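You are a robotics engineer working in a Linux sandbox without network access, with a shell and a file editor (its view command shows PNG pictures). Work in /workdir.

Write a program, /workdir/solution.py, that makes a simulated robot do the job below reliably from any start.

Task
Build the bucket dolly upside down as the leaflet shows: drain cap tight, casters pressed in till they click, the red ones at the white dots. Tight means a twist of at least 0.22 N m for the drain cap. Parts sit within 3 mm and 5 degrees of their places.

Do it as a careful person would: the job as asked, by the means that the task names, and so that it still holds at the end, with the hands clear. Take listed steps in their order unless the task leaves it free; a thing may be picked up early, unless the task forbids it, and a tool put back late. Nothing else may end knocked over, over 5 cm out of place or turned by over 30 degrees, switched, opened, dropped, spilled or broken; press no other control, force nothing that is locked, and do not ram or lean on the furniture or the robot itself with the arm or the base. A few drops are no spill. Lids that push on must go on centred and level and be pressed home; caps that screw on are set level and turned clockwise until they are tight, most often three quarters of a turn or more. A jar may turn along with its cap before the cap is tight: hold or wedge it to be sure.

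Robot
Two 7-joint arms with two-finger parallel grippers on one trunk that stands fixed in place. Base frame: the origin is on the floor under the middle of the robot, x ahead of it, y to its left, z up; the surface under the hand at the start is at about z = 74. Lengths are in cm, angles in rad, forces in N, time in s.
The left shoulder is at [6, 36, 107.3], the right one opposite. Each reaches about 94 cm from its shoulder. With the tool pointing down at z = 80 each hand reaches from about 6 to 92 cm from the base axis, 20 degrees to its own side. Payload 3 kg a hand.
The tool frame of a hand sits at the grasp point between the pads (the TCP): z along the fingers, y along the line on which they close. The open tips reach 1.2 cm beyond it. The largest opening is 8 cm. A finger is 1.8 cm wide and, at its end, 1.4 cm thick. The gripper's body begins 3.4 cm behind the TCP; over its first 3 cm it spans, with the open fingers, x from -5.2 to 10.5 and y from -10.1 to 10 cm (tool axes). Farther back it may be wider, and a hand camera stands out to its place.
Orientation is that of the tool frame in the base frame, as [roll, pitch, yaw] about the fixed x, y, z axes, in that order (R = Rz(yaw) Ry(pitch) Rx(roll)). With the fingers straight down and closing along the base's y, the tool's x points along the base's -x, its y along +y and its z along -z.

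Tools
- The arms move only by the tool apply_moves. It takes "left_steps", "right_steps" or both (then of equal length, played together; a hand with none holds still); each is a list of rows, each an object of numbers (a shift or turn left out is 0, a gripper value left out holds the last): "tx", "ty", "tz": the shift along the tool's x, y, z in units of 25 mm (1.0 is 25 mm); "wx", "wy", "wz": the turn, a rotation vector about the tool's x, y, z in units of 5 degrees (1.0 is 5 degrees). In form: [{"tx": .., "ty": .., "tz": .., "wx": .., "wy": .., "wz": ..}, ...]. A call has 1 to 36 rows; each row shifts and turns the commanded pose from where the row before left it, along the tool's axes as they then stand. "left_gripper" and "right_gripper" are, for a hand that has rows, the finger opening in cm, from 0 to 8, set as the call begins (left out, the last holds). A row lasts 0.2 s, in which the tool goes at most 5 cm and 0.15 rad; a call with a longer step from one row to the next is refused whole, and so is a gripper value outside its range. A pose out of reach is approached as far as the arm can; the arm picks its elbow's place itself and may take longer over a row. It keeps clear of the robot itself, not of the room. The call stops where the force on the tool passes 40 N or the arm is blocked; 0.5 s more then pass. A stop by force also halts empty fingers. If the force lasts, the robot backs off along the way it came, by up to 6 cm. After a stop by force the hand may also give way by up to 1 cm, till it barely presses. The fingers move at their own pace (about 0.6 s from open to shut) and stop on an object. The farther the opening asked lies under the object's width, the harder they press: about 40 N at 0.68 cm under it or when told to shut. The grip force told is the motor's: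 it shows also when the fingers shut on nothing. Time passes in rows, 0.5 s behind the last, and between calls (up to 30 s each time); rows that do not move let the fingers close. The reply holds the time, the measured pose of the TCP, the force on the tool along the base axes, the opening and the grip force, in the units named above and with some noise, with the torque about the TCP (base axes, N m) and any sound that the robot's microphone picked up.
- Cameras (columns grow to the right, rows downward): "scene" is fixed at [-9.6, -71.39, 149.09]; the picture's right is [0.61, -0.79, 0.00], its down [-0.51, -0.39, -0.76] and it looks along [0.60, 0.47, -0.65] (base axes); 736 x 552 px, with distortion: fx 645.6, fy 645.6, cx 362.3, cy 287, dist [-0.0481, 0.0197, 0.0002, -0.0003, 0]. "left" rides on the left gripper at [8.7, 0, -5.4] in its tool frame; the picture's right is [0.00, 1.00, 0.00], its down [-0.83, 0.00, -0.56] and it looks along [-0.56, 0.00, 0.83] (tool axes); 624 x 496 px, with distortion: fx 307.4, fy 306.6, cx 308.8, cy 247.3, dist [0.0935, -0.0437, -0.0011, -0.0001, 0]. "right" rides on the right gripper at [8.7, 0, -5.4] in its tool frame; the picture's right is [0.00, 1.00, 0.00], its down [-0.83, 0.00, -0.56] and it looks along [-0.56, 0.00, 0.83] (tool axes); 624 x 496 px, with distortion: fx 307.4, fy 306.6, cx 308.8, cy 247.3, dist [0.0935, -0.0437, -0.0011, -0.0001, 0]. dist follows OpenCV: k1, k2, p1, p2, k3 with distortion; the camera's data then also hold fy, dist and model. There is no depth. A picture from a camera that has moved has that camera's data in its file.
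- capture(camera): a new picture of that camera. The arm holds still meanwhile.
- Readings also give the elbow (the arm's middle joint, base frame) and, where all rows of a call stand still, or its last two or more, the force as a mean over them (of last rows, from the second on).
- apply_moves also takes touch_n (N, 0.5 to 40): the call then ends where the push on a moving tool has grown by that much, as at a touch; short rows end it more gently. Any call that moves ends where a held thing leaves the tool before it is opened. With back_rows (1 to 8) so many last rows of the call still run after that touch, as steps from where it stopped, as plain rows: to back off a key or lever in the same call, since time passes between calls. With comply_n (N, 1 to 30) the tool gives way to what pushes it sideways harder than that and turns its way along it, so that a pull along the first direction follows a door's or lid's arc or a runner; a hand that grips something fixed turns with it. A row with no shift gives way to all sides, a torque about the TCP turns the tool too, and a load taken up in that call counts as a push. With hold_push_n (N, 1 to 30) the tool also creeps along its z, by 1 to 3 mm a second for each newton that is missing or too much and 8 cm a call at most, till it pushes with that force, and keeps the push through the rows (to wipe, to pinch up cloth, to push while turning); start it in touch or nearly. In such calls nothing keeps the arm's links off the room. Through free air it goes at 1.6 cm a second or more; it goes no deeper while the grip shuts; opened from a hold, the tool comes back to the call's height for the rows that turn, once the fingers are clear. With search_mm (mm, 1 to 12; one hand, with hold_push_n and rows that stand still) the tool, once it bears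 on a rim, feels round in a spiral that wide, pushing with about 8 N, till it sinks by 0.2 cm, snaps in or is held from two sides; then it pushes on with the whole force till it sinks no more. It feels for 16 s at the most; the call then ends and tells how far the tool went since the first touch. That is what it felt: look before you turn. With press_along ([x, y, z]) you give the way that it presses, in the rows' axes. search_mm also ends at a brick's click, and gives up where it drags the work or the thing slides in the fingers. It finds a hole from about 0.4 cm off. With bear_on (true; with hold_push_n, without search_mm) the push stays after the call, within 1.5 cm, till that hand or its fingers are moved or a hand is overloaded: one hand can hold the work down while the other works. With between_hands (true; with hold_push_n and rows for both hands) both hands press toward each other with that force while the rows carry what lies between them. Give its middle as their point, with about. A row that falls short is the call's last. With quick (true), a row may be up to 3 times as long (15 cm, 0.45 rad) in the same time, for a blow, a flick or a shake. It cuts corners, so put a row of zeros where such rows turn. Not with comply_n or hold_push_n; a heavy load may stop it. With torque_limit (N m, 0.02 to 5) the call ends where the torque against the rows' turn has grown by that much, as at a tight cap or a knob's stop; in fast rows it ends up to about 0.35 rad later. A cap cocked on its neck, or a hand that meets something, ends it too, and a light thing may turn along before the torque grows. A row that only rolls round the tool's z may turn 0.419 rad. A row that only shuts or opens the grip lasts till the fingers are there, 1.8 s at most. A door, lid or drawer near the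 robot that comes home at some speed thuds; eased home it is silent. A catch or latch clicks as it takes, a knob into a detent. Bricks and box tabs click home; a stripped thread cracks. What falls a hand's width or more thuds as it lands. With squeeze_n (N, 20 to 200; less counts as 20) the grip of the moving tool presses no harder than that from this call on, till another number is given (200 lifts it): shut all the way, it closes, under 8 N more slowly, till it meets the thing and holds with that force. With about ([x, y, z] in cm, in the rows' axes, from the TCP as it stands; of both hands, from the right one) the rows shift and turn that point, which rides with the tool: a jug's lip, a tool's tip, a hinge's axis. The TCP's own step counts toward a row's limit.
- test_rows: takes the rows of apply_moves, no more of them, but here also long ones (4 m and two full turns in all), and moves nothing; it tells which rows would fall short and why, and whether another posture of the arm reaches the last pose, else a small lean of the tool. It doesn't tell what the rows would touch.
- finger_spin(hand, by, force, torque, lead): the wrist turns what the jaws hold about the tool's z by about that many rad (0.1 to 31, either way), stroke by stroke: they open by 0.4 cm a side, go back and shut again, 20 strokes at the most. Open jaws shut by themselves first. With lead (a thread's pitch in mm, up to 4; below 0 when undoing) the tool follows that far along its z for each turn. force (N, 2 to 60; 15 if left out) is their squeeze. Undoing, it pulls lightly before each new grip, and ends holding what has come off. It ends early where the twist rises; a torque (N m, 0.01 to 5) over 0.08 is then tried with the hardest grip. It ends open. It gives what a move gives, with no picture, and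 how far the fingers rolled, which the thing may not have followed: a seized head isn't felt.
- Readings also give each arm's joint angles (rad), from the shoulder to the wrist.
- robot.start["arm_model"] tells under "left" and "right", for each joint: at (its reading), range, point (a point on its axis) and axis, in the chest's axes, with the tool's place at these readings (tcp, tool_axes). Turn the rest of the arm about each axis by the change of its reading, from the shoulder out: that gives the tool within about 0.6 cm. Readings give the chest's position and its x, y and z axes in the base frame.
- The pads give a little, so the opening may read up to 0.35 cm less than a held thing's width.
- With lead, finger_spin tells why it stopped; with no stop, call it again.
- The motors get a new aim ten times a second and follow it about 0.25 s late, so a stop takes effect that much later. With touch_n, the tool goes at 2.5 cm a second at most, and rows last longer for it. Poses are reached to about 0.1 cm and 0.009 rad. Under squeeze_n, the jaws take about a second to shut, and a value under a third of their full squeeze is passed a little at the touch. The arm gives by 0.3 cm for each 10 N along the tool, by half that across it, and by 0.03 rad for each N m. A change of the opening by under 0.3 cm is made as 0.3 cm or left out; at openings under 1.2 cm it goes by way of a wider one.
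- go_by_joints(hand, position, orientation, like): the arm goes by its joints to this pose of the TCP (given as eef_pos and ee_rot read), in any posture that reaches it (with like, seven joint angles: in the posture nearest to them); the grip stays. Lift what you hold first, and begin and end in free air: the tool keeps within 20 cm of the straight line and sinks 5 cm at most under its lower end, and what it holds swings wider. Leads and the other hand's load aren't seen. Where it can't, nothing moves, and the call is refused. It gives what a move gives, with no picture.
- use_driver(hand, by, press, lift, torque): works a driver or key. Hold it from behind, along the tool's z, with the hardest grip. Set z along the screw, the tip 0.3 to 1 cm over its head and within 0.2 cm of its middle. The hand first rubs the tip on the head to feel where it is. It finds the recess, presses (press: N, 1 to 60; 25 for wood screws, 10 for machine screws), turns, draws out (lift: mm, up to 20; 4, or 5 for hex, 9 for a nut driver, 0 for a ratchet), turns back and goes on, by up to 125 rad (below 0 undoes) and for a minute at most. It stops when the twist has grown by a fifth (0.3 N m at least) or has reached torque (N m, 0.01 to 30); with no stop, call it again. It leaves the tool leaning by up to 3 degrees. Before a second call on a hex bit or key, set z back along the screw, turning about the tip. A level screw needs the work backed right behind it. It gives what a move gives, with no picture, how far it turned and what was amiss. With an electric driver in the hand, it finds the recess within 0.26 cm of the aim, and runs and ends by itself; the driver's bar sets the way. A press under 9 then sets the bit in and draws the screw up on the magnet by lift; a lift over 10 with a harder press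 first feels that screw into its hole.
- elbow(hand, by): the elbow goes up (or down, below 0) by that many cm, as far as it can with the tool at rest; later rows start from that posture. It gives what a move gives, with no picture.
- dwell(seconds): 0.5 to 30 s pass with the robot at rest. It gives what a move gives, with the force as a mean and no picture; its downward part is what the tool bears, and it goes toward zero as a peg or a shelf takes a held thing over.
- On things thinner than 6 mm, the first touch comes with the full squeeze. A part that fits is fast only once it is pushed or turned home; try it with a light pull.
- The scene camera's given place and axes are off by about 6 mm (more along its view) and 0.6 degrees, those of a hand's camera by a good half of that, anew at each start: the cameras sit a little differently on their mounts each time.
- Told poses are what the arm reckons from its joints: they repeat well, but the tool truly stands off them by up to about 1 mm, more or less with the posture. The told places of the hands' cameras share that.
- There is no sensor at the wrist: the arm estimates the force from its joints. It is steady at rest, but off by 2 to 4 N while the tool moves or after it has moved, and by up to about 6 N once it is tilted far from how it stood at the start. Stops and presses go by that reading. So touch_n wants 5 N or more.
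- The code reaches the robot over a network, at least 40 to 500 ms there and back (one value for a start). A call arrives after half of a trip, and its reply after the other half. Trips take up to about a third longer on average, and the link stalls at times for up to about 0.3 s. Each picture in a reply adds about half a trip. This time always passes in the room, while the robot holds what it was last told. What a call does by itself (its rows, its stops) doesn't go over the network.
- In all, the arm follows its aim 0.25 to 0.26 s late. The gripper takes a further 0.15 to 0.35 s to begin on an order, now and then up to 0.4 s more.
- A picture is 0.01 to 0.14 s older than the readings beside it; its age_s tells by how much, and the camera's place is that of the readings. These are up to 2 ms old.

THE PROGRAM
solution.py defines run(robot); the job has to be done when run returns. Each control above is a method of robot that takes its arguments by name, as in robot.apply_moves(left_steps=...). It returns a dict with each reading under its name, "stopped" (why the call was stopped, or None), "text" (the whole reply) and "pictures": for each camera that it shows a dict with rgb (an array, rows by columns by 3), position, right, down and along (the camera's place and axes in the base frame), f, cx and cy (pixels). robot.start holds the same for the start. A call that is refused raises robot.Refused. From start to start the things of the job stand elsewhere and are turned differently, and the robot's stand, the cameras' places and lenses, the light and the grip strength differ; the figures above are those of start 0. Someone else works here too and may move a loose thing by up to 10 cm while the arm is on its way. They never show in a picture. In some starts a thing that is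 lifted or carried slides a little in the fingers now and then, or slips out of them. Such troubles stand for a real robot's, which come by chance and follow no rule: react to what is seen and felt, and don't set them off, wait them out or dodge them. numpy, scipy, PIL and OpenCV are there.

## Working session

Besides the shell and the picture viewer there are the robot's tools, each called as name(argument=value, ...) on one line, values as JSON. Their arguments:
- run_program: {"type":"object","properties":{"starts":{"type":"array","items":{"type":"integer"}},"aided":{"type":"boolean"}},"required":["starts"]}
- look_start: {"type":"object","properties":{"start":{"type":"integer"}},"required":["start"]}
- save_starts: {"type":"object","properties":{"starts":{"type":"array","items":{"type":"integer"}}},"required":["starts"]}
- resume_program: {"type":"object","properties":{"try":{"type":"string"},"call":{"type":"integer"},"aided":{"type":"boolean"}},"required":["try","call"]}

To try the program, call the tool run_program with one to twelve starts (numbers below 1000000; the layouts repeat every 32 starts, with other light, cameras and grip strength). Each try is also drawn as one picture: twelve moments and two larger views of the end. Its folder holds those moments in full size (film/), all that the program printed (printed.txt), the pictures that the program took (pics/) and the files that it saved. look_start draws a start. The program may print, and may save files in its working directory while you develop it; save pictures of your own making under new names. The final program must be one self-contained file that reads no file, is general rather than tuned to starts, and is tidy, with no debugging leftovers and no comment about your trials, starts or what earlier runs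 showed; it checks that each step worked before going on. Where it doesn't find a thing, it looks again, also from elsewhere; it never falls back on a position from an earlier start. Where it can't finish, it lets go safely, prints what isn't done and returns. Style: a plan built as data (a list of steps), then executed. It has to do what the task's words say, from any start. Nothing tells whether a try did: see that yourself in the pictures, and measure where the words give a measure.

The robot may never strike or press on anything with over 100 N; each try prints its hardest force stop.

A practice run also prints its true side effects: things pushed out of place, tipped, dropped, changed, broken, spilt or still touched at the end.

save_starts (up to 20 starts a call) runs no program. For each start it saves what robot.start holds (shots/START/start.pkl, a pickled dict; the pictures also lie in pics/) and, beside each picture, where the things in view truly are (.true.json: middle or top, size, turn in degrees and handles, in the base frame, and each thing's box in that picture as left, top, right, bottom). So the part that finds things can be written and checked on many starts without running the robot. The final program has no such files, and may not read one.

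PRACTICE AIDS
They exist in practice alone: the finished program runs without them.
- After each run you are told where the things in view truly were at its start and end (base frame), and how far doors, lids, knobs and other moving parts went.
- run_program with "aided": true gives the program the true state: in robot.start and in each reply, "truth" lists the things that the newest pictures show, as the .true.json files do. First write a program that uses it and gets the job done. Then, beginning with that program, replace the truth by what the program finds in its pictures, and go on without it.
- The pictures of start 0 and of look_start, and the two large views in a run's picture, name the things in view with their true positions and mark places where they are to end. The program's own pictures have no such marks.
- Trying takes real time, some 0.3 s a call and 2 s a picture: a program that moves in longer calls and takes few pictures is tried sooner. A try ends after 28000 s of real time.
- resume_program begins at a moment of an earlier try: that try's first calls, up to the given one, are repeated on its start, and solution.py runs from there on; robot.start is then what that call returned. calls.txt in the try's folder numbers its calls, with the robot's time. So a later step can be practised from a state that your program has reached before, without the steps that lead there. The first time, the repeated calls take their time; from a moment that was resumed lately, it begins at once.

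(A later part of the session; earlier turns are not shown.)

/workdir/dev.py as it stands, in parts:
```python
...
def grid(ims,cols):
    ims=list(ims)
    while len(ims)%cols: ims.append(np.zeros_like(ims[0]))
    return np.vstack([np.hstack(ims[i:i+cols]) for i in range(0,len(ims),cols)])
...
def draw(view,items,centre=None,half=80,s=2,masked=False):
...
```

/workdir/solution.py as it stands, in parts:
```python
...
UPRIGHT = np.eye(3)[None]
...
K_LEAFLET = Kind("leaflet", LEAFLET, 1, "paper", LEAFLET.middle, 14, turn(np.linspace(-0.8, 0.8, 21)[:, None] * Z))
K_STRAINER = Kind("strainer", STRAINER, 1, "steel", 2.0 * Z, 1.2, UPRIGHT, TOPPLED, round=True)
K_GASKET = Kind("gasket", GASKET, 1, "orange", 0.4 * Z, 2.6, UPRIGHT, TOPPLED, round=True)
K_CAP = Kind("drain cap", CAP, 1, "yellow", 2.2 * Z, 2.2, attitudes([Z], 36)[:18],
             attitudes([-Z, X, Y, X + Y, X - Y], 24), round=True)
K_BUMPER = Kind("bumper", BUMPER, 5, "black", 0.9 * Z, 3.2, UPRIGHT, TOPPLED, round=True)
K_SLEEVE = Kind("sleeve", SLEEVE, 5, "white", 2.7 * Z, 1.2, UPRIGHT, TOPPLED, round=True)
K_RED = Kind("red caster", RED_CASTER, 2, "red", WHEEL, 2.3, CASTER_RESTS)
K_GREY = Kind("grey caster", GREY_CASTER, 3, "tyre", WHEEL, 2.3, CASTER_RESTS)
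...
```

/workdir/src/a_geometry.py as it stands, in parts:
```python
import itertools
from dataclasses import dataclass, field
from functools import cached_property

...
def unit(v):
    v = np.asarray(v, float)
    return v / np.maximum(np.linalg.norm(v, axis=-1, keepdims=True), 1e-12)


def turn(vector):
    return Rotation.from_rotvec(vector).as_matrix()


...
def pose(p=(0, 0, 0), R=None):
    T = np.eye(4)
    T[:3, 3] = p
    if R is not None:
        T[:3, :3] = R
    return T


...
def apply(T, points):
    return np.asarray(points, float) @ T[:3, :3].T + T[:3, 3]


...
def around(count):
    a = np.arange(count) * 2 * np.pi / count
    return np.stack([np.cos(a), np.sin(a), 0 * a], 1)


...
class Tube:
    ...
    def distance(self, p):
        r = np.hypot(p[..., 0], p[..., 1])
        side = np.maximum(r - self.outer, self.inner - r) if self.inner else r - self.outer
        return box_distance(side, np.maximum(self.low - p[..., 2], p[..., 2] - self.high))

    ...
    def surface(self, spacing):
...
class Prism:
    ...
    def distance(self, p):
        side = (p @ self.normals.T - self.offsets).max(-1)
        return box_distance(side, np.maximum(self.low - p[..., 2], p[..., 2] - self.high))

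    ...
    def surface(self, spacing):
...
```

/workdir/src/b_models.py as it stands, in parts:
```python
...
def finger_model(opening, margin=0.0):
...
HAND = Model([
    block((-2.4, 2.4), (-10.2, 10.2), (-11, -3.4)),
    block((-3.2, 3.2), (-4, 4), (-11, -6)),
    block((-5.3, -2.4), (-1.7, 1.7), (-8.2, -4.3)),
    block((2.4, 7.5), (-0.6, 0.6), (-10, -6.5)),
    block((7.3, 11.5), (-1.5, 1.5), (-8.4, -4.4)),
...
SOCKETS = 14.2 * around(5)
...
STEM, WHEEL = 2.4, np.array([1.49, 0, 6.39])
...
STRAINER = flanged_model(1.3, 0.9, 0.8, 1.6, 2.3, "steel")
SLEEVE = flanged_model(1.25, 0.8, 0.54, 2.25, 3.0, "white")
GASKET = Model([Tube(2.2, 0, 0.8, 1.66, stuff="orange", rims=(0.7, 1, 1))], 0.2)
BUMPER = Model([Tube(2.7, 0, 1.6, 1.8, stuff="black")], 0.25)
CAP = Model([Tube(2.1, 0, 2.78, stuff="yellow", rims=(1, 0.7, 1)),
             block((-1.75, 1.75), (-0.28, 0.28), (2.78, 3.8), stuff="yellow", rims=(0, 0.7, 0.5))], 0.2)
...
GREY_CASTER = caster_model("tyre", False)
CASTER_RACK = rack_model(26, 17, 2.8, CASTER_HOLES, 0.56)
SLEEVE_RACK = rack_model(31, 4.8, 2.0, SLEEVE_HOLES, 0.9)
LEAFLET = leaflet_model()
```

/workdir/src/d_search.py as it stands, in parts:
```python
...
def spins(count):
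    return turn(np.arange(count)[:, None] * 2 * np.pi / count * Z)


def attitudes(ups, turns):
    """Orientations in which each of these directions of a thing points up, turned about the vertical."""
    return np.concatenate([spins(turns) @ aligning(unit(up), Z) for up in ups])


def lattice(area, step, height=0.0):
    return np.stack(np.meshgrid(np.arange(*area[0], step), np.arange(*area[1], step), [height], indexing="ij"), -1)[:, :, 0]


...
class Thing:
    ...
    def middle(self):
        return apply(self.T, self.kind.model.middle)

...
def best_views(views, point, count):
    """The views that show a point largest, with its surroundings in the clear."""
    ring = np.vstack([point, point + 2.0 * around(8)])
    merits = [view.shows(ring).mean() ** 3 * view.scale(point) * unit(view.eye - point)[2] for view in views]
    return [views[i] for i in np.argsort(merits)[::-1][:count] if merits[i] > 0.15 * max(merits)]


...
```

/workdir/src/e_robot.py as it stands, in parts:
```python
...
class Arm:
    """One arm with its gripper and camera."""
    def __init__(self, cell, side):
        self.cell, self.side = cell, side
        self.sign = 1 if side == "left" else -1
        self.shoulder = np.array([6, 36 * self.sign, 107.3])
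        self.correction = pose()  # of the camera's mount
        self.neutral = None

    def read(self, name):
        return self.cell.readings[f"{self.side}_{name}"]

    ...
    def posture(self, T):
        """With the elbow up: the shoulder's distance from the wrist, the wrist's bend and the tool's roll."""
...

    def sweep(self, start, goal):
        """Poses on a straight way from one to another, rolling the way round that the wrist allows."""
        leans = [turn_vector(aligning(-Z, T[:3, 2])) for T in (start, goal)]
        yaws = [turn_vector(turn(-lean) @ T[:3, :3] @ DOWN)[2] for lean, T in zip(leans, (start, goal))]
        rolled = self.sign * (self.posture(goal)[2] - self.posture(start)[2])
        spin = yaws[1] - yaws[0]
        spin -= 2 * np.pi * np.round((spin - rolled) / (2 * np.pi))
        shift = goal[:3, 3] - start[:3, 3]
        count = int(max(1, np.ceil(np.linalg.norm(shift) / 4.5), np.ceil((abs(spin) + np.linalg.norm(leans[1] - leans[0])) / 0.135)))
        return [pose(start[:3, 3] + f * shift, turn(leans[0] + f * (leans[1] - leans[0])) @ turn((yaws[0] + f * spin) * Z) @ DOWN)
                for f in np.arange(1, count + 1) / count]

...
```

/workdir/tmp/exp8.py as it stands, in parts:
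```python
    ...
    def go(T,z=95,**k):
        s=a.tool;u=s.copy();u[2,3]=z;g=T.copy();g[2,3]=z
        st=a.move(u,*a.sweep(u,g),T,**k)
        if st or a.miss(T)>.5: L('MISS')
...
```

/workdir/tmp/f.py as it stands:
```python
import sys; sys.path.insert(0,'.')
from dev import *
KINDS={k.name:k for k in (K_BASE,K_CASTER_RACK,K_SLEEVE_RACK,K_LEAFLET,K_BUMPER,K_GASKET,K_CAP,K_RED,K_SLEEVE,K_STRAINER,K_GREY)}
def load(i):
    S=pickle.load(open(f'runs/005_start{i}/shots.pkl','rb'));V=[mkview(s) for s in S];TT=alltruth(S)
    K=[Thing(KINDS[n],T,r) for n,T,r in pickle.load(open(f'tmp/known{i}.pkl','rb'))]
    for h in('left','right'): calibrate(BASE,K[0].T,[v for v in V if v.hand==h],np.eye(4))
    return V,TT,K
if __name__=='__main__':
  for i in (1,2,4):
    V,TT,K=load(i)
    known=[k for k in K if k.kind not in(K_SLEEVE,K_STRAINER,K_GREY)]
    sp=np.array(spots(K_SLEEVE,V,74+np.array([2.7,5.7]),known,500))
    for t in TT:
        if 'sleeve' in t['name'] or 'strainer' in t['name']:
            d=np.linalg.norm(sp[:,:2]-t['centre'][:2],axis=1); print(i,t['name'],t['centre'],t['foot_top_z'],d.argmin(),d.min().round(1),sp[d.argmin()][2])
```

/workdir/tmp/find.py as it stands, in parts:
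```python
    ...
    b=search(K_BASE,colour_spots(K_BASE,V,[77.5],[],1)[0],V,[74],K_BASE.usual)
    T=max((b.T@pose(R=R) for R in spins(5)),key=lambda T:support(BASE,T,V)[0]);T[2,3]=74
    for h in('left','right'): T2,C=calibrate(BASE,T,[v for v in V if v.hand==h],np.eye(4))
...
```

View /workdir/tmp/a.png

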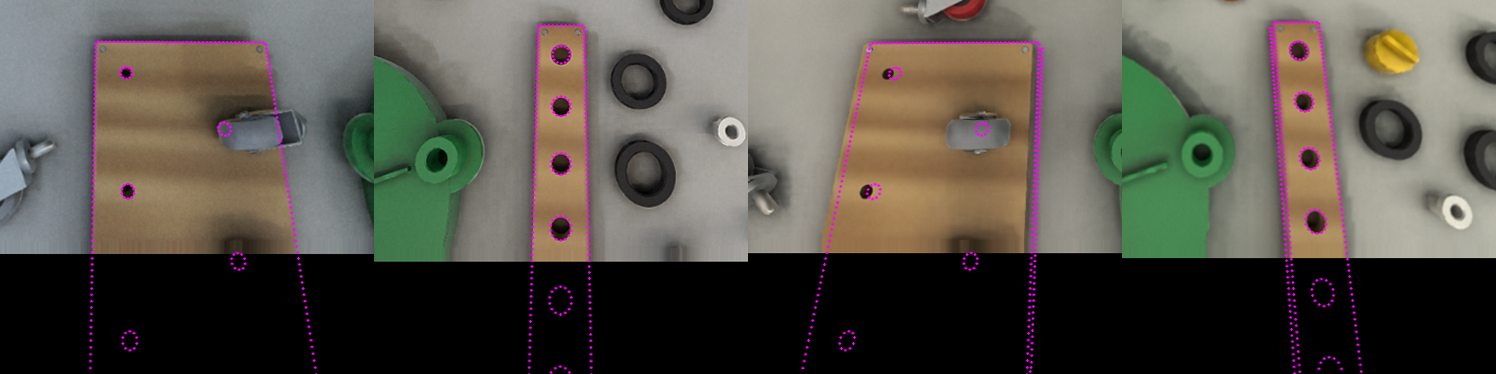

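```bash
cd /workdir && export OMP_NUM_THREADS=1 && sed -i 's/CASTER_HOLES, 0.56)/CASTER_HOLES, 0.52)/; s/SLEEVE_HOLES, 0.9)/SLEEVE_HOLES, 0.84)/' src/b_models.py && sed -i 's/support(BASE,T,V)\[0\]/support(BASE,T,V)/' tmp/find.py && python3 -c "
import pickle,numpy as np
s=pickle.load(open('shots/0/start.pkl','rb'))
print(np.round(s['arm_model']['left']['range'],2).tolist(), s['arm_model']['left']['at'])
for i in range(0,32):
    s=pickle.load(open(f'shots/{i}/start.pkl','rb')); print(np.round(s['left_eef_pos']).astype(int).tolist(),np.round(s['right_eef_pos']).astype(int).tolist(),end=' ')
"; cat tmp/exp1.py | head -5 | cut -c1-200; grep -n "survey\|0.25" runs/005_start0/*.py 2>/dev/null | head -5; ls runs/005_start0; (python3 tmp/find.py 0 1 2 3 4 5 > tmp/o1 & python3 tmp/find.py 6 7 8 9 10 11 > tmp/o2; wait); cat tmp/o1 tmp/o2 | sed 's/np.float64//g' | grep -v '^[0-9]'
```

```text
[[-2.86, 2.86], [-1.73, 1.73], [-2.86, 2.86], [0.1, 3.04], [-2.86, 2.86], [-0.58, 3.12], [-3.65, 2.08]] [0.35186, 0.47735, 0.13491, 1.45578, -0.06528, 1.21318, 0.49532]
[68, 5, 105] [43, -53, 110] [55, 22, 105] [51, -34, 107] [41, 5, 109] [52, -41, 102] [48, 5, 101] [45, -39, 106] [56, 12, 102] [46, -30, 104] [48, 8, 104] [51, -31, 110] [53, 16, 101] [51, -22, 111] [61, 29, 101] [61, -29, 108] [53, 20, 109] [57, -27, 101] [67, 12, 100] [54, -41, 101] [41, 4, 108] [43, -36, 105] [59, 12, 106] [45, -31, 109] [63, 20, 105] [58, -25, 103] [41, 4, 107] [28, -72, 101] [55, 15, 106] [47, -29, 107] [67, 12, 103] [30, -71, 100] [61, 16, 108] [48, -22, 103] [51, 11, 101] [42, -33, 107] [50, 11, 104] [55, -32, 110] [67, 1, 104] [55, -42, 105] [59, 14, 103] [54, -35, 108] [48, 2, 109] [54, -38, 111] [47, 26, 107] [61, -19, 111] [62, 17, 105] [45, -26, 106] [58, 16, 101] [63, -26, 108] [55, 10, 108] [43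, -35, 106] [55, 22, 106] [60, -32, 104] [55, 11, 102] [54, -34, 110] [58, 12, 101] [51, -31, 101] [64, 2, 107] [44, -34, 106] [48, 6, 103] [48, -41, 104] [54, 16, 107] [52, -22, 108] def run(robot):
    b=B(robot); log=open('log.txt','w')
    def L(tag):
        r=b.last; h=b.h
        log.write(f"{tag}: t{r['time']} p{r[h+'_eef_pos']} r{r[h+'_ee_rot']} F{r[h+'_ft_force']} M{r[h+'_moment']} w{r[h+'_gripper_width']} g{r[h+'_grip_force']} stop={r['stopped']} | "+' ; '.join(l f
42:def look(b,h,target,dist,tilt=0.0,yaw=0.0,up=0.25,tag=''):
55:    R=Ry(0.25)@DOWN
58:            b.go(h,np.array([x,y,111.])-R@CAM,R,pad=1); b.shot(h,'survey')
calls.txt
film
film.png
pics
printed.txt
shots.pkl
solution.py
   red caster [0.56 0.39] 1.5 BAD 7s;   sleeve [0.86 0.83 0.81 0.8  0.79 0.3 ] 0.2  5s;   strainer [0.65 0.35] 0.2  3s;   grey caster [0.61 0.61 0.51] 0.3  9s;
   sleeve [0.91 0.82 0.8  0.79 0.78 0.26] 0.4  3s;   strainer [0.57 0.28] 0.4  2s;   grey caster [0.59 0.51 0.5 ] 0.4  9s;
   red caster [0.59 0.33] 2.5 BAD 3s;   sleeve [0.83 0.8  0.8  0.77 0.74] 0.3  3s;   strainer [0.48 0.34] 0.3  2s;   grey caster [0.61 0.56 0.51] 0.4  11s;
   sleeve [0.91 0.6  0.58 0.55 0.55 0.31] 0.6  4s;   strainer [0.53 0.36] 0.6  3s;   grey caster [0.72 0.65 0.55 0.31] 0.5  11s;
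   sleeve [0.79 0.79 0.78 0.76 0.75 0.28] 0.4  4s;   strainer [0.65] 0.3  3s;   grey caster [0.67 0.61 0.51 0.33] 0.2  12s;
   sleeve [0.81 0.79 0.78 0.76 0.71 0.3 ] 0.3  2s;   strainer [0.4  0.36] 0.3  2s;   grey caster [0.62 0.54 0.51] 0.5  11s;
   sleeve [0.8  0.78 0.76 0.57 0.54] 0.3  4s;   strainer [0.39 0.31] 0.3  4s;   grey caster [0.6  0.5  0.43] 0.5  17s;
   sleeve [0.96 0.81 0.8  0.71 0.65] 0.3  3s;   strainer [0.6  0.36] 0.3  2s;   grey caster [0.63 0.62 0.56] 0.5  11s;
   sleeve [0.81 0.78 0.75 0.57 0.57 0.29] 0.6  3s;   strainer [0.51 0.36] 0.1  2s;   grey caster [0.59 0.53 0.44] 0.5  12s;
   sleeve [0.94 0.81 0.81 0.74 0.59 0.29] 0.5  4s;   strainer [0.55 0.37] 0.4  3s;   grey caster [0.61 0.56 0.47] 0.4  10s;
   sleeve [0.79 0.76 0.75 0.69 0.53] 0.5  4s;   strainer [0.6] 0.5  2s;   grey caster [0.47 0.44 0.44] 0.7  10s;
   sleeve [0.81 0.73 0.71 0.58 0.55 0.42] 0.5  3s;   strainer [0.67 0.35] 0.3  3s;   grey caster [0.66 0.59 0.56] 0.2  10s;
```

```bash
cd /workdir && cat > src/f_planning.py <<'E'


# ------------------------------------------------------------------ room to move

def thinned(points, step):
    return points[np.unique(np.round(points / step), axis=0, return_index=True)[1]]


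def jaw_points(points):
    """Points of the shut fingers, each with the share of the opening by which it moves along y."""
    side = np.sign(points[:, 1])
    return np.c_[points - 0.5 * side[:, None] * Y, 0.5 * side]


FINGER_SKIN = finger_model(1.0).surface(0.45)
TIPS = jaw_points(thinned(FINGER_SKIN[FINGER_SKIN[:, 2] > -0.5], 0.3))
LINKS = jaw_points(thinned(FINGER_SKIN[FINGER_SKIN[:, 2] <= -0.5], 0.6))
HAND_SKIN = HAND.surface(1.1)
HAND_SKIN = HAND_SKIN[HAND.distance(HAND_SKIN) > -0.05]
BODY = np.vstack([HAND_SKIN[HAND_SKIN[:, 2] > -5], thinned(HAND_SKIN[HAND_SKIN[:, 2] <= -5], 2.0)])
WALL, SIDES = 104, (-74, 68)  # the hands keep before the wall, and high outside of the work's span of y


class Relief:
    """The heights of the table and of the things on it, as seen from above."""

    CELL, CORNER, SHAPE = 0.2, np.array([0, -110]), (640, 1100)
    MARGINS = (0.2, 0.45, 0.9, 1.6)

    def __init__(self, things, table):
        heights = np.full(self.SHAPE, table, np.float32)
        points = np.vstack([apply(thing.T, thing.kind.skin) for thing in things])
        points = points[np.argsort(points[:, 2])]
        i, j = np.round((points[:, :2] - self.CORNER) / self.CELL).astype(int).clip(0, np.array(self.SHAPE) - 1).T
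        heights[i, j] = np.maximum(points[:, 2], table)
        x, y = (self.CORNER[k] + self.CELL * np.arange(self.SHAPE[k]) for k in (0, 1))
        heights[:, (y < SIDES[0]) | (y > SIDES[1])] = table + 8
        heights[x > WALL] = table + 100
        sizes = [2 * round(margin / self.CELL) + 1 for margin in self.MARGINS]
        self.grown = np.stack([cv2.dilate(heights, cv2.getStructuringElement(cv2.MORPH_ELLIPSE, (n, n))) for n in sizes], -1)

    def lifts(self, poses, points, openings=0.0):
        """For each pose and each margin, how far it has to rise for the points to clear everything."""
        spread = poses[:, :3, 1:2] * np.broadcast_to(openings, len(poses))[:, None, None]
        maps = np.concatenate([poses[:, :3, :3], spread, poses[:, :3, 3:]], 2)
        maps[:, :2, 4] -= self.CORNER
        maps[:, :2] /= self.CELL
        points = np.c_[points, np.zeros((len(points), 4 - points.shape[1])), np.ones(len(points))].T.astype(np.float32)
        found = [np.zeros((0, len(self.MARGINS)))]
        for i in range(0, len(poses), 500):
            x, y, z = (maps[i:i + 500, k].astype(np.float32) @ points for k in range(3))
            heights = cv2.remap(self.grown, y, x, cv2.INTER_NEAREST, borderMode=cv2.BORDER_REPLICATE)
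            found.append(np.stack([(heights[..., k] - z).max(1) for k in range(len(self.MARGINS))], 1))
        return np.vstack(found)

    def lift(self, T, points, margin, opening=0.0):
        return float(self.lifts(T[None], points, opening)[0, self.MARGINS.index(margin)])


def raised(poses, by):
    poses = np.array(poses)
    poses[..., 2, 3] += by
    return poses


# ------------------------------------------------------------------ grasps

@dataclass
class Grasps:
    """Ways to hold a kind of thing: the tool's poses in the thing's frame, its openings and their drawbacks."""
    tool: np.ndarray
    width: np.ndarray
    wide: np.ndarray
    cost: np.ndarray
    straight: np.ndarray  # from above, so that it may be pressed or screwed on


def grasp_family(point, closing, width, leans, depth, cost=0.0, plays=(0.65, 0.35), flips=(1, -1)):
    """Grasps at a point of a thing, leaning about the line on which the fingers close."""
    closing = unit(closing)
    for flip, lean, play in itertools.product(flips, leans, plays):
        along = turn(closing * lean) @ unit(closing[2] * closing - Z)
        R = np.stack([np.cross(flip * closing, along), flip * closing, along], 1)
        yield (pose(np.array(point) - depth * along, R), width, width + 2 * play,
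               cost + 1.2 * (play < max(plays)), cost == 0 and abs(lean) < 0.01)


def grasp_table(model, *families):
    """The grasps of these families in which the open hand keeps off the thing."""
    def clear(tool, _, wide, *__):
        fingers = np.vstack([TIPS, LINKS])
        return min(model.distance(apply(tool, fingers[:, :3] + wide * fingers[:, 3:] * Y)).min() - 0.15,
                   model.distance(apply(tool, BODY[BODY[:, 2] > -5])).min() - 0.5) > 0

    return Grasps(*map(np.array, zip(*(grasp for family in families for grasp in family if clear(*grasp)))))


def peg_grasps(model, head, width, foot, body):
    leans = np.arange(-15, 17) * np.pi / 16
    return grasp_table(model, grasp_family(head * Z, Y, width, leans, 0.68, flips=(1,)),
                       grasp_family(foot * Z, Y, body, leans[np.abs(leans) > 1], 0.5, 1.0, (0.8,), (1,)))


def ring_grasps(model, middle, width, height, play):
    """Soft rings are taken by their wall."""
    return grasp_table(model, grasp_family((0, middle, height - 0.8), Y, width, (0, -0.2, 0.2), 0.8, 0, (play, 0.35)))


def caster_grasps(model):
    leans = np.arange(-11, 13) * np.pi / 12
    sideways = np.array([-1, 1])[:, None] * (0.8, 1.05, np.pi / 2)
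    return grasp_table(
        model, grasp_family(WHEEL, Y, 2.9, leans, 0.2), grasp_family(WHEEL, X, 5.0, leans, 0.45, 0.5),
        *(grasp_family(WHEEL, turn(slant * Y) @ X, 5.0, sideways.ravel(), 0.45, 1.0) for slant in (-0.9, -0.6, -0.3, 0.3, 0.6, 0.9)),
        *(grasp_family(height * Z, closing, width, sideways.ravel(), 0.45, 2.0)
          for closing in (X, Y) for height, width in ((2.6, 2.9), (1.2, 1.0))))


@cache
def grasps_of(kind):
    if kind in CASTERS:
        return caster_grasps(kind.model)
    return {K_STRAINER: lambda: peg_grasps(STRAINER, 2.0, 2.6, 0.5, 1.8),
            K_SLEEVE: lambda: peg_grasps(SLEEVE, 2.62, 2.5, 0.9, 1.6),
            K_CAP: lambda: peg_grasps(CAP, 1.92, 4.2, 0.9, 4.2),
            K_GASKET: lambda: ring_grasps(GASKET, 1.8, 0.8, 1.5, 0.6),
            K_BUMPER: lambda: ring_grasps(BUMPER, 2.13, 1.14, 1.95, 0.65)}[kind]()


# ------------------------------------------------------------------ choosing a move

HOVER = 9.0  # the hand comes in this far over a grasp
HANDLING = 5.0  # the cost of setting a thing down on the way
TURNS = np.array([pose(R=R) for R in spins(24)])
# How far over its seat a thing may be let go.
FALLS = {K_STRAINER: 0.9, K_SLEEVE: 1.1, K_CAP: 0.1, K_GASKET: 3.5, K_BUMPER: 2.5, K_RED: 1.0, K_GREY: 1.0}


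@dataclass
class Berth:
    """A place for a thing: its pose in the frame of the base or a rack, or else on the table."""
    local: np.ndarray
    host: Thing = None

    @property
    def T(self):
        return self.local if self.host is None else self.host.T @ self.local


@dataclass
class Move:
    """One hand takes a thing with a grasp and sets it down in a berth."""
    cost: float
    arm: Arm
    thing: Thing
    grasp: np.ndarray  # the tool in the thing's frame
    width: float
    wide: float
    straight: bool
    berth: Berth
    goal: np.ndarray  # the tool in the berth's frame


def stance_costs(arm, tools, narrow, wide, relief, fall=0.0):
    """The drawbacks of tool poses by reach and room; the fingertips may have to stop up to a fall short."""
    costs = np.full(len(tools), np.inf)
    lean = np.arccos(np.clip(-tools[:, 2, 2], -1, 1))
    ok = np.flatnonzero((lean < 1.0) & (np.abs(tools[:, 2, 1]) < 0.7))
    cost = 4 * lean[ok] ** 2 + 6 * tools[ok, 2, 1] ** 2 + arm.strain(tools[ok]) + arm.strain(raised(tools[ok], HOVER))
    ok, cost = ok[cost < np.inf], cost[cost < np.inf]
    tips = np.maximum(relief.lifts(tools[ok], TIPS, wide[ok]), relief.lifts(tools[ok], TIPS, narrow[ok]))
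    short = tips[:, 0].clip(0) if fall else np.zeros(len(ok))
    cost += np.where(tips[:, 0] > fall, np.inf, 0.5 * short) if fall else np.where(tips > -0.1, (np.inf, 2, 0.6, 0.15), 0).sum(1)
    for points, gap, charges in ((LINKS, 0.2, (np.inf, 1.5, 0.4, 0.1)), (BODY, 0.35, (np.inf, np.inf, 2, 0.5))):
        ok, cost, short = (values[cost < np.inf] for values in (ok, cost, short))
        cost += np.where(relief.lifts(raised(tools[ok], short), points, wide[ok]) > -gap, charges, 0).sum(1)
    costs[ok] = cost
    for failed, charge in arm.failures:
        costs[(np.linalg.norm(tools[:, :3, 3] - failed[:3, 3], axis=1) < 2.5)
              & (np.linalg.norm(tools[:, :3, :3] - failed[:3, :3], axis=(1, 2)) < 0.5)] += charge
    return costs


class Planner:
    """Chooses the next move for one thing: straight to its seat, or by way of rests on the table or a rack."""

    def __init__(self, cell, thing):
        self.cell, self.thing, self.kind = cell, thing, thing.kind
        self.others = [other for other in cell.things if other is not thing]
        self.relief = Relief(self.others, cell.table)
        self.grasps = grasps_of(self.kind)
        self.turns = TURNS[:1] if self.kind in CASTERS else TURNS  # those that make no difference to the thing
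        self.take, self.take_tools = self.options(thing.T, self.turns)
        if self.is_covered():
            self.take[:] = np.inf

    def is_covered(self):
        loose = [other for other in self.others if other.kind not in FLOORS and other not in self.cell.seats]
        return (self.thing not in self.cell.seats
                and Relief(loose, 0.0).lift(self.thing.T, self.kind.model.points[::3], 0.2) > 2.0
                and any(other.middle[2] > self.thing.middle[2] + 0.8 and other.distance(self.thing.points).min() < 0.3
                        for other in loose if other.kind is not K_LEAFLET))

    def options(self, T, turns, fall=0.0, charges=0.0, slants=(0.0,)):
        """For each arm and grasp: the least cost of holding the thing at T, and the tool in the thing's frame."""
        g = self.grasps
        local = np.concatenate([turns[:, None] @ g.tool @ pose(R=turn(slant * Y)) for slant in slants])
        charges = np.concatenate([np.broadcast_to(charges + 8 * abs(slant), len(turns)) for slant in slants])
        tools, narrow, wide = (T @ local).reshape(-1, 4, 4), np.tile(g.width, len(local)), np.tile(g.wide, len(local))
        costs = np.concatenate([stance_costs(arm, tools, narrow, wide, self.relief, fall).reshape(len(local), -1)
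                                for arm in self.cell.arms], 1) + charges[:, None]
        return costs.min(0), np.tile(local, (1, 2, 1, 1))[costs.argmin(0), np.arange(costs.shape[1])]

    def seat_options(self, seat, straight):
        """A caster should end in the yaw of its seat; one that is set in otherwise has to be taken once more."""
        again = 0.5 * HANDLING * (self.kind in CASTERS)
        turns = TURNS[:1] if straight and again else TURNS
        costs, tools = self.options(seat.T, turns, FALLS[self.kind], again * (np.arange(len(turns)) > 0))
        return costs + np.where(np.tile(self.grasps.straight, 2), 0, np.inf if straight else again), tools

    def rests(self, apart):
        """Free places where the thing may be set down on the way, in the attitudes in which it stays."""
        if self.kind in CASTERS:
            lying = attitudes([Y * np.sign(self.thing.T[2, 1] + 1e-6)], 8)
        else:
            lying = np.concatenate([UPRIGHT, attitudes([X + 0.12 * Z], 8)]) if self.thing.T[2, 2] < 0 else UPRIGHT
        model, found = self.kind.model, []
        for spot in self.cell.free_spots(self.relief, self.thing.middle, apart):
            found += [Berth(pose(spot - R @ model.middle * (1, 1, 0) - (model.points @ R[2]).min() * Z, R)) for R in lying]
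        for rack in self.others:
            for hole in HOLES.get((rack.kind, self.kind), ()) if self.kind in CASTERS else ():
                berths = (Berth(pose(hole, R), rack) for R in spins(8))
                found += [b for b in berths if self.relief.lift(b.T, model.points[model.points[:, 2] > STEM + 0.2], 0.9) < 0
                          and np.linalg.norm(b.T[:2, 3] - self.thing.middle[:2]) > apart]
        return found

    def best(self, onward, berths, goals):
        costs = self.take + np.tile(self.grasps.cost, 2) + onward
        i = int(costs.argmin())
        side, k = divmod(i, len(self.grasps.cost))
        g = self.grasps
        return Move(costs[i], self.cell.arms[side], self.thing, self.take_tools[i], g.width[k], g.wide[k], g.straight[k],
                    berths[i], goals[i])

    def direct(self, seat, straight=False):
        onward, goals = self.seat_options(seat, straight or self.kind is K_CAP)
        return self.best(onward, [seat] * len(onward), goals)

    def roundabout(self, seat=None):
        """The first of up to four moves to the seat or, with no seat, a move out of the way."""
        count = len(self.take)
        onward, goals = self.seat_options(seat, self.kind is K_CAP) if seat else (np.full(count, np.inf), self.take_tools)
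        berths, rests = [seat] * count, self.rests(0 if seat else 10)
        if not rests or self.take.min() == np.inf:
            return self.best(onward, berths, goals)
        toppled = self.kind not in CASTERS and self.thing.T[2, 2] < 0.9
        takes = [self.options(rest.T, self.turns) for rest in rests]
        puts = [self.options(raised(rest.T, 0.3), self.turns, slants=(0, -0.2, 0.2, -0.4, 0.4)) for rest in rests] if toppled else takes
        take, put = (np.array([costs for costs, _ in both]) for both in (takes, puts))
        put = put + np.array([1.5 * (rest.host is not None) for rest in rests])[:, None]
        for _ in range(3 if seat else 1):
            later = (take + np.tile(self.grasps.cost, 2) + onward).min(1) if seat else take.min(1)
            via = put + later[:, None] + HANDLING
            goals = goals.copy()
            for i in np.flatnonzero(via.min(0) < onward):
                r = via[:, i].argmin()
                berths[i], goals[i] = rests[r], puts[r][1][i]
            onward = np.minimum(onward, via.min(0))
        return self.best(onward, berths, goals)
E
python3 - <<'E'
p='/workdir/src/a_geometry.py'; s=open(p).read()
s=s.replace("from dataclasses import dataclass, field\nfrom functools import cached_property","from dataclasses import dataclass\nfrom functools import cache, cached_property")
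open(p,'w').write(s)
p='/workdir/src/e_robot.py'; s=open(p).read()
s=s.replace('''        self.neutral = None

    def read''','''        self.neutral = None
        self.failures = []  # tool poses at which something went wrong, with the cost of trying them again

    def read''')
s=s.replace('''    def sweep(self''','''    def strain(self, tools):
        """A cost for each tool pose that grows toward the ends of the arm's reach."""
        stretch, bend, roll = self.posture(tools)
        slack = np.min([(71 - stretch) / 3, (stretch - 23.5) / 4, (bend - 0.25) / 0.3, (2.9 - bend) / 0.3,
                        (roll + 3.5) / 0.4, (1.93 - roll) / 0.4], 0)
        return np.where(slack > 0, 0.7 * (1 - slack).clip(0) + 0.002 * stretch + 0.01 * np.abs(roll), np.inf)

    def sweep(self''')
open(p,'w').write(s)
E
cat > tmp/plan.py <<'E'
import sys; sys.path.insert(0,'.'); sys.path.insert(0,'tmp')
from f import *
class FakeCell:
    def __init__(s,V,K):
        s.table=74.;s.things=K;s.base=K[0];s.seats={};s.arms=[Arm(s,'left'),Arm(s,'right')];s.views=V
    def free_spots(self, relief, away, apart):
        spots = lattice(((42, 85), (-52, 47)), 2.5, self.table).reshape(-1, 3)
        disc = np.vstack([around(24) * r for r in (0, 1.5, 3, 4)])
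        spots = spots[(relief.lifts(np.array([pose(s) for s in spots]), disc)[:, 3] < 0.01) & (np.linalg.norm(spots - away, axis=1) > apart)]
        kept = []
        for spot in sorted(spots, key=lambda s: abs(s[1])+0.3*s[0]):
            if len(kept) < 10 and all(np.linalg.norm(spot - o) > 9 for o in kept):
                kept.append(spot)
        return kept
CY=turn(-np.pi/2*Z)
def steps(b):
    S=[(K_STRAINER,pose(3.95*Z)),(K_GASKET,pose(3.45*Z)),(K_CAP,pose(4.25*Z))]
    S+=[(K_BUMPER,pose(s+3.45*Z)) for s in SOCKETS]+[(K_SLEEVE,pose(s+3.95*Z)) for s in SOCKETS]
    S+=[(K_RED,pose(SOCKETS[k]+4.55*Z,CY)) for k in (2,3)]+[(K_GREY,pose(SOCKETS[k]+4.55*Z,CY)) for k in (0,1,4)]
    return [(k,Berth(T,b)) for k,T in S]
lean=lambda T:int(np.degrees(np.arccos(-T[2,2].clip(-1,1))))
for i in map(int,sys.argv[1:]):
    K=[Thing(KINDS[n],T,r) for n,T,r in pickle.load(open(f'tmp/known{i}.pkl','rb'))]
    c=FakeCell(None,K);t0=time.time();print(i,K[0].T[:2,3].round(),end=' ')
    for kind,seat in steps(K[0]):
        for n in range(4):
            P=[Planner(c,t) for t in K if t.kind is kind and t not in c.seats]
            if not P: print(kind.name,'MISSING',end=' ');break
            m=min((p.direct(seat) for p in P),key=lambda m:m.cost)
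            if m.cost>HANDLING+(5 if kind in CASTERS else 0): m=min((p.roundabout(seat) for p in P),key=lambda m:m.cost)
            if m.cost==np.inf: print(kind.name,'NOPLAN',[(p.thing.middle.round().tolist(),round(p.take.min(),1)) for p in P],end=' ');break
            print(f"{kind.name[:2]}{m.arm.side[0].upper()}{m.cost:.1f}"+(f"({lean(m.thing.T@m.grasp)},{lean(m.berth.T@m.goal)})" if lean(m.thing.T@m.grasp)>5 else '')+('' if m.berth is seat else '>H' if m.berth.host else '>T%s'%m.berth.T[:2,3].round().astype(int).tolist()),end=' ')
            m.thing.T=m.berth.T
            if m.berth is seat: c.seats[m.thing]=seat;break
    print('%ds'%(time.time()-t0))
E
export OMP_NUM_THREADS=1; (python3 tmp/plan.py 0 1 2 3 4 5 > tmp/o1 2>&1 & python3 tmp/plan.py 6 7 8 9 10 11 > tmp/o2 2>&1; wait); cat tmp/o1 tmp/o2 | sed 's/np.float64//g'
```

```text
0 [ 58. -11.] stR0.8(11,11) gaR2.9(11,11) drR0.5 buR1.5 buR1.7 buR1.8(11,11) buR1.8(11,11) buR1.8(11,11) slR0.5 slR0.5 slL0.6 slR0.8(11,11) slR1.1(11,11) reR0.5 reL7.8(31,29) grL19.6(16,14)>T[58, 33] grL12.3(44,48) grR23.7>T[46, 31] grR14.9(44,54) grey caster NOPLAN [([62.0, 9.0, 76.0], (inf))] 14s
1 [58.  4.] stL1.5(11,11) gaR2.2(11,11) drR6.6(11,11)>T[42, 20] drR0.5 buR1.5 buL1.5 buR1.4 buR1.8(11,11) buR1.9(11,11) slL0.6 slR0.9(11,11) slR0.7 slR0.8(11,11) slR1.1(11,11) reL1.0 reL15.1(14,15)>T[44, -18] reL8.5(44,45) grL1.1 grL4.8(25,30) grL17.5>T[46, -23] grL11.0(44,45) 10s
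2 [63. -6.] stR1.0(11,11) gasket NOPLAN [([90.0, -29.0, 74.0], (inf))] drR0.5 buR1.5 buR1.5 buR1.7 buR1.7(11,11) buR1.9(11,11) slR0.9 slR0.7 slR0.9(11,11) slL0.9 slL2.2(22,22) reL5.8(35,30) red caster NOPLAN [([51.0, 13.0, 78.0], (inf))] grL6.1(13,14) grL0.5 grR20.7>T[46, 16] grR11.0(44,44) 9s
3 [53. -1.] stR0.9(11,11) gaR1.9 drR0.5 buR1.5 buR1.5 buR1.8(11,11) buL1.6 buR1.8(11,11) slR0.8 slL1.0(11,11) slR1.0(11,11) slR1.0(11,11) slR1.3(11,11) reR0.5 reL16.7>T[46, -30] reL8.5(44,44) grL0.7 grR11.1(45,48) grL17.6(15,14)>T[76, 31] grL11.0(44,44) 11s
4 [53. -1.] stR1.0(11,11) gaR2.0 drR0.5 buR1.5 buR1.8(11,11) buR1.8(11,11) buL2.0(11,11) buR2.1(11,11) slR0.5 slR0.5 slR0.6 slL0.6 slR0.9(11,11) reR0.5 reL15.3(16,14)>T[46, -33] reL8.5(44,44) grL0.7 grL19.5>T[46, -33] grL11.0(44,44) grR20.3>T[56, -33] grL12.0(44,44) 11s
5 [ 58. -11.] stR0.9(11,11) gaR1.9 drain cap NOPLAN [([94.0, -36.0, 76.0], (inf))] buR1.5 buR1.5 buR1.7 buR1.7(11,11) buR1.6 slR0.6 slR0.8 slR0.8(11,11) slR0.9(11,11) slR1.4(11,11) reL0.5 red caster NOPLAN [([55.0, 8.0, 75.0], (inf))] grR1.0 grL0.7 grR11.2(46,44) 9s
6 [63. -1.] stL3.2(22,22) gaR1.7 drR0.5 buR1.7 buR1.8 buR1.8(11,11) buR1.8(11,11) buR2.3(11,11) slR1.0(11,11) slR1.0(11,11) slR1.1(11,11) slR1.9(11,11) sleeve NOPLAN [([86.0, -1.0, 75.0], (inf))] reL0.6 reL15.9(14,15)>T[44, -15] reL9.3(44,45) grL4.1 grey caster NOPLAN [([64.0, 43.0, 77.0], (inf)), ([63.0, 47.0, 76.0], (inf))] grey caster NOPLAN [([64.0, 43.0, 77.0], (inf)), ([63.0, 47.0, 76.0], (inf))] 7s
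7 [63.  9.] stR2.0(11,11) gaR1.7 drR0.5 buL1.6 buR7.2(11,11)>T[52, -24] buL1.5 buR1.5 buR1.7 buR2.0(11,11) slL0.6 slL0.7 slR0.5 slR1.3(11,11) slR2.2(22,22) reL0.8 red caster NOPLAN [([68.0, 50.0, 77.0], (1.3))] grL0.6 grR15.8(45,48) grey caster NOPLAN [([56.0, 56.0, 75.0], (inf))] 7s
8 [63.  4.] stR1.6(11,11) gaR1.8 drR0.5 buR2.2(11,11) buR2.1(11,11) buR1.4 buR1.9(11,11) bumper NOPLAN [([93.0, -27.0, 75.0], (inf))] slL1.0(11,11) slL1.0(11,11) slR0.5 slR0.9(11,11) slR1.4 reR13.4(46,48) reL17.0>T[46, -26] reL10.9(44,45) grL1.5 grL17.7(14,15)>T[46, -23] grL10.9(44,45) grey caster NOPLAN [([56.0, 50.0, 75.0], (inf))] 12s
9 [58. -6.] stR0.8 gaR1.7 drR0.4 buR1.5 buR1.6 buR1.8 buR1.8(11,11) buR2.1(11,11) slR0.6 slL0.5 slR0.8(11,11) slR0.8(11,11) slR0.9(11,11) reR0.5 reL19.0>T[87, 35] reL11.5(44,44) grL3.3 grL18.1(15,14)>T[87, 35] grL11.5(44,45) grL18.4(13,15)>T[46, 39] grR11.7(44,44) 11s
10 [68. -6.] stR4.5(33,33) gaR3.3(11,11) drR1.6 buR2.1(11,11) buR1.6 buR1.6 buR1.8(11,11) buR1.7 slR1.4(11,11) slR1.0(11,11) slR0.5 slR0.9(11,11) slR9.1(44,44) red caster NOPLAN [([86.0, 30.0, 75.0], (inf)), ([65.0, 13.0, 75.0], (inf))] red caster NOPLAN [([86.0, 30.0, 75.0], (inf)), ([65.0, 13.0, 75.0], (inf))] grR7.5(13,30) grL0.5 grey caster NOPLAN [([90.0, 6.0, 75.0], (inf))] 6s
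11 [63. -1.] stR0.6 gaR1.7 drain cap NOPLAN [([90.0, -24.0, 76.0], (inf))] buR1.9(11,11) buR1.5 buR1.5 buR1.9(11,11) buR2.5(11,11) slR1.0(11,11) slL0.5 slR1.0(11,11) slR1.9(11,11) slR3.1(22,22) reL0.7 red caster NOPLAN [([90.0, 34.0, 75.0], (inf))] grL4.2 grL16.5(13,15)>T[44, 16] grR9.9(44,44) grL17.7(13,15)>T[44, -15] grL11.0(44,44) 9s
```

```bash
cd /workdir && export OMP_NUM_THREADS=1 && cat > tmp/g.py <<'E'
import sys; sys.path.insert(0,'.'); sys.path.insert(0,'tmp')
from f import *
ims=[]
for i,c in ((0,(62,9)),(2,(51,13)),(2,(90,-29)),(5,(94,-36)),(5,(55,8)),(6,(86,-1)),(6,(64,44)),(7,(68,50)),(7,(56,56)),(10,(86,30)),(10,(65,13)),(10,(90,6))):
    V,TT,K=load(i);c=np.r_[c,75.5]
    v=best_views(V,c,1)[0]
    ims.append(draw(v,[k.solid for k in K[4:] if np.linalg.norm(k.middle-c)<6],c,110,1.4))
cv2.imwrite('tmp/a.png',grid(ims,4))
g=grasps_of(K_GREY);print(len(g.cost),[(np.round(t[:3,2],2).tolist(),np.round(t[:3,1],1).tolist()) for t,c in zip(g.tool,g.cost) if abs(t[1,2])>.9 and c<1])
E
python3 tmp/g.py
```

```text
252 [([0.0, -0.97, 0.26], [1.0, 0.0, 0.0]), ([0.0, -1.0, -0.0], [1.0, 0.0, 0.0]), ([0.0, -0.97, -0.26], [1.0, 0.0, 0.0]), ([0.0, 0.97, -0.26], [1.0, 0.0, 0.0]), ([0.0, 1.0, -0.0], [1.0, 0.0, 0.0]), ([0.0, 0.97, 0.26], [1.0, 0.0, 0.0]), ([0.0, -0.97, 0.26], [-1.0, -0.0, -0.0]), ([0.0, -1.0, -0.0], [-1.0, -0.0, -0.0]), ([0.0, -0.97, -0.26], [-1.0, -0.0, -0.0]), ([0.0, 0.97, -0.26], [-1.0, -0.0, -0.0]), ([0.0, 1.0, -0.0], [-1.0, -0.0, -0.0]), ([0.0, 0.97, 0.26], [-1.0, -0.0, -0.0])]
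```

View /workdir/tmp/a.png

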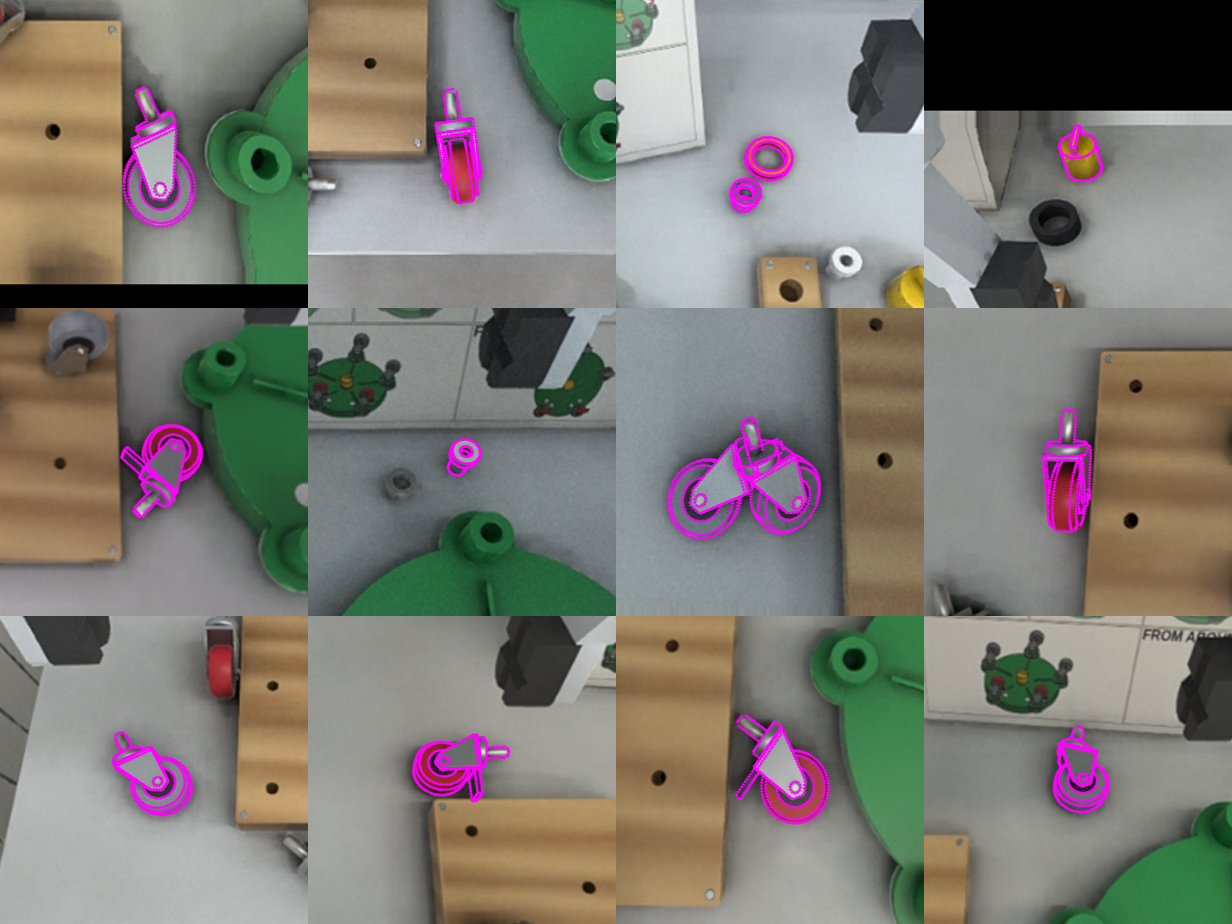

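```bash
cd /workdir && export OMP_NUM_THREADS=1 && cat > tmp/why.py <<'E'
import sys; sys.path.insert(0,'.'); sys.path.insert(0,'tmp')
from f import *
def why(K,t,arms,n=4):
    rel=Relief([k for k in K if k is not t],74.);g=grasps_of(t.kind)
    turns=TURNS[:1] if t.kind in CASTERS else TURNS
    tools=(t.T@turns[:,None]@g.tool).reshape(-1,4,4);w=np.tile(g.wide,len(turns));nw=np.tile(g.width,len(turns))
    lean=np.arccos(-tools[:,2,2].clip(-1,1));ok=(lean<1.0)&(abs(tools[:,2,1])<.7);tools,w,nw,lean=tools[ok],w[ok],nw[ok],lean[ok]
    tip=np.maximum(rel.lifts(tools,TIPS,w),rel.lifts(tools,TIPS,nw))[:,0]+.1;li=rel.lifts(tools,LINKS,w)[:,0]+.2;bo=rel.lifts(tools,BODY)[:,1]+.35
    P=[a.posture(tools) for a in arms];st=np.array([a.strain(tools)+a.strain(raised(tools,HOVER)) for a in arms])
    viol=tip.clip(0)+li.clip(0)+bo.clip(0)+(st.min(0)==np.inf)*(0.3+0.3*(np.min([p[0] for p in P],0)-71).clip(0))+0.05*lean
    print(t.kind.name,t.middle.round(1),'up',t.T[2,:3].round(2))
    for i in np.argsort(viol)[:n]:
        a=int(np.argmin([p[0][i] for p in P]))
        print('   lean %d w %.1f/%.1f tcpz %.1f tip %.1f link %.1f body %.1f strain %.1f'%(np.degrees(lean[i]),nw[i],w[i],tools[i,2,3]-74,tip[i],li[i],bo[i],st.min(0)[i]),np.array([x[i] for x in P[a]]))
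if __name__=='__main__':
  arms=[Arm(None,'left'),Arm(None,'right')]
  for i,c in ((0,(62,9)),(2,(51,13)),(2,(90,-29)),(5,(94,-36)),(5,(55,8)),(6,(86,-1)),(6,(64,43)),(7,(56,56)),(10,(86,30)),(10,(65,13)),(10,(90,6))):
    K=[Thing(KINDS[n],T,r) for n,T,r in pickle.load(open(f'tmp/known{i}.pkl','rb'))]
    t=min(K[4:],key=lambda k:np.linalg.norm(k.middle[:2]-c));why([k for k in K if k is t or k in K[:4] or k.kind in CASTERS],t,arms,3)
E
python3 tmp/why.py
```

```text
grey caster [62.   9.3 75.7] up [-0.05 -1.   -0.04]
   lean 3 w 1.0/1.7 tcpz 2.4 tip 1.9 link 0.2 body -1.9 strain 0.3 [56.    0.49  0.81]
   lean 3 w 1.0/1.7 tcpz 2.4 tip 1.9 link 0.2 body -1.9 strain 0.3 [56.    0.49 -2.33]
   lean 3 w 1.0/2.3 tcpz 2.4 tip 1.9 link 0.2 body -1.9 strain 0.3 [56.    0.49  0.81]
red caster [51.1 13.5 78.1] up [-0.94  0.07 -0.32]
   lean 19 w 2.9/4.2 tcpz 3.7 tip -2.0 link -3.5 body -1.2 strain 0.5 [49.63 -0.21 -0.03]
   lean 19 w 2.9/3.6 tcpz 3.7 tip -2.0 link -3.6 body -1.2 strain 0.5 [49.63 -0.21 -0.03]
   lean 19 w 2.9/4.2 tcpz 3.7 tip -2.0 link -3.5 body -1.3 strain 0.5 [49.63 -0.21 -3.17]
gasket [ 90.3 -29.1  74.4] up [ 0. -0.  1.]
   lean 11 w 0.8/1.5 tcpz 1.5 tip -0.1 link -1.7 body -1.1 strain inf [72.45  1.   -0.46]
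   lean 11 w 0.8/2.0 tcpz 1.5 tip -0.1 link -1.7 body -1.1 strain inf [72.45  1.   -0.46]
   lean 11 w 0.8/1.5 tcpz 1.5 tip -0.1 link -1.7 body -0.3 strain inf [72.47  0.99 -2.75]
drain cap [ 93.7 -36.3  75.9] up [ 0. -0.  1.]
   lean 44 w 4.2/5.5 tcpz 2.4 tip -0.8 link -2.0 body -1.3 strain inf [71.48  0.43  1.74]
   lean 44 w 4.2/4.9 tcpz 2.4 tip -0.8 link -2.0 body -1.3 strain inf [71.48  0.43  1.74]
   lean 33 w 4.2/5.5 tcpz 2.5 tip -0.9 link -2.3 body -0.8 strain inf [71.84  0.6   2.29]
red caster [54.6  7.7 75.3] up [ 0.    1.   -0.02]
   lean 1 w 1.0/1.7 tcpz 1.9 tip 2.3 link -0.1 body -1.4 strain 0.3 [45.65  0.37 -0.21]
   lean 1 w 1.0/1.7 tcpz 1.9 tip 2.3 link -0.1 body 0.6 strain 0.3 [45.65  0.37 -3.36]
   lean 1 w 1.0/2.3 tcpz 1.9 tip 2.3 link 0.6 body -1.4 strain 0.3 [45.65  0.37 -0.21]
sleeve [86.3 -0.9 75.5] up [0. 0. 1.]
   lean 33 w 2.5/3.8 tcpz 3.2 tip -1.6 link -3.0 body 0.2 strain 1.4 [70.73  0.36 -3.35]
   lean 33 w 2.5/3.2 tcpz 3.2 tip -1.6 link -3.0 body 0.2 strain 1.4 [70.73  0.36 -3.35]
   lean 33 w 2.5/3.2 tcpz 3.2 tip -1.6 link -3.0 body 0.2 strain inf [71.47  0.43 -3.38]
grey caster [63.6 43.4 77.3] up [-0.39  0.78 -0.49]
   lean 38 w 1.0/1.7 tcpz 5.8 tip -1.4 link -2.9 body 0.0 strain inf [50.88 -0.53 -1.46]
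   lean 38 w 1.0/2.3 tcpz 5.8 tip -1.4 link -2.9 body 0.0 strain inf [50.88 -0.53 -1.46]
   lean 38 w 1.0/1.7 tcpz 5.8 tip -1.4 link -2.9 body 0.3 strain inf [50.88 -0.53  1.68]
grey caster [56.3 56.4 75. ] up [ 0.02  1.   -0.05]
   lean 12 w 5.0/5.7 tcpz 1.3 tip 0.2 link -1.5 body -1.3 strain 0.3 [49.16  0.64 -3.11]
   lean 12 w 5.0/5.7 tcpz 1.3 tip 0.2 link -1.5 body -1.3 strain 0.2 [49.16  0.64  0.03]
   lean 12 w 5.0/6.3 tcpz 1.3 tip 0.2 link -1.4 body -1.3 strain 0.2 [49.16  0.64  0.03]
red caster [86.3 30.  75.4] up [-0.03  1.   -0.03]
   lean 2 w 1.0/2.3 tcpz 1.9 tip -0.6 link -2.3 body -1.9 strain inf [73.79  1.18  1.69]
   lean 2 w 1.0/1.7 tcpz 1.9 tip -0.6 link -2.3 body -1.9 strain inf [73.79  1.18  1.69]
   lean 2 w 1.0/2.3 tcpz 1.9 tip -0.6 link -2.3 body -1.9 strain inf [73.79  1.18 -1.46]
red caster [65.  12.8 75.4] up [-0.01 -1.   -0.02]
   lean 1 w 5.0/5.7 tcpz 1.8 tip -0.5 link -2.2 body 1.3 strain 0.3 [55.09  0.53  1.69]
   lean 1 w 5.0/6.3 tcpz 1.8 tip -0.5 link -1.4 body 1.3 strain 0.3 [55.09  0.53  1.69]
   lean 1 w 5.0/6.3 tcpz 1.8 tip -0.5 link -1.4 body 1.3 strain 0.3 [55.09  0.53 -1.45]
grey caster [90.3  5.6 75.4] up [-0.    1.   -0.01]
   lean 30 w 5.0/5.7 tcpz 1.7 tip -0.2 link -1.6 body -0.6 strain inf [72.36  0.66 -2.47]
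   lean 30 w 5.0/6.3 tcpz 1.7 tip -0.2 link -1.6 body -0.6 strain inf [72.36  0.66 -2.47]
   lean 30 w 5.0/5.7 tcpz 1.7 tip -0.2 link -1.6 body 0.4 strain inf [71.8   0.52 -2.94]
```

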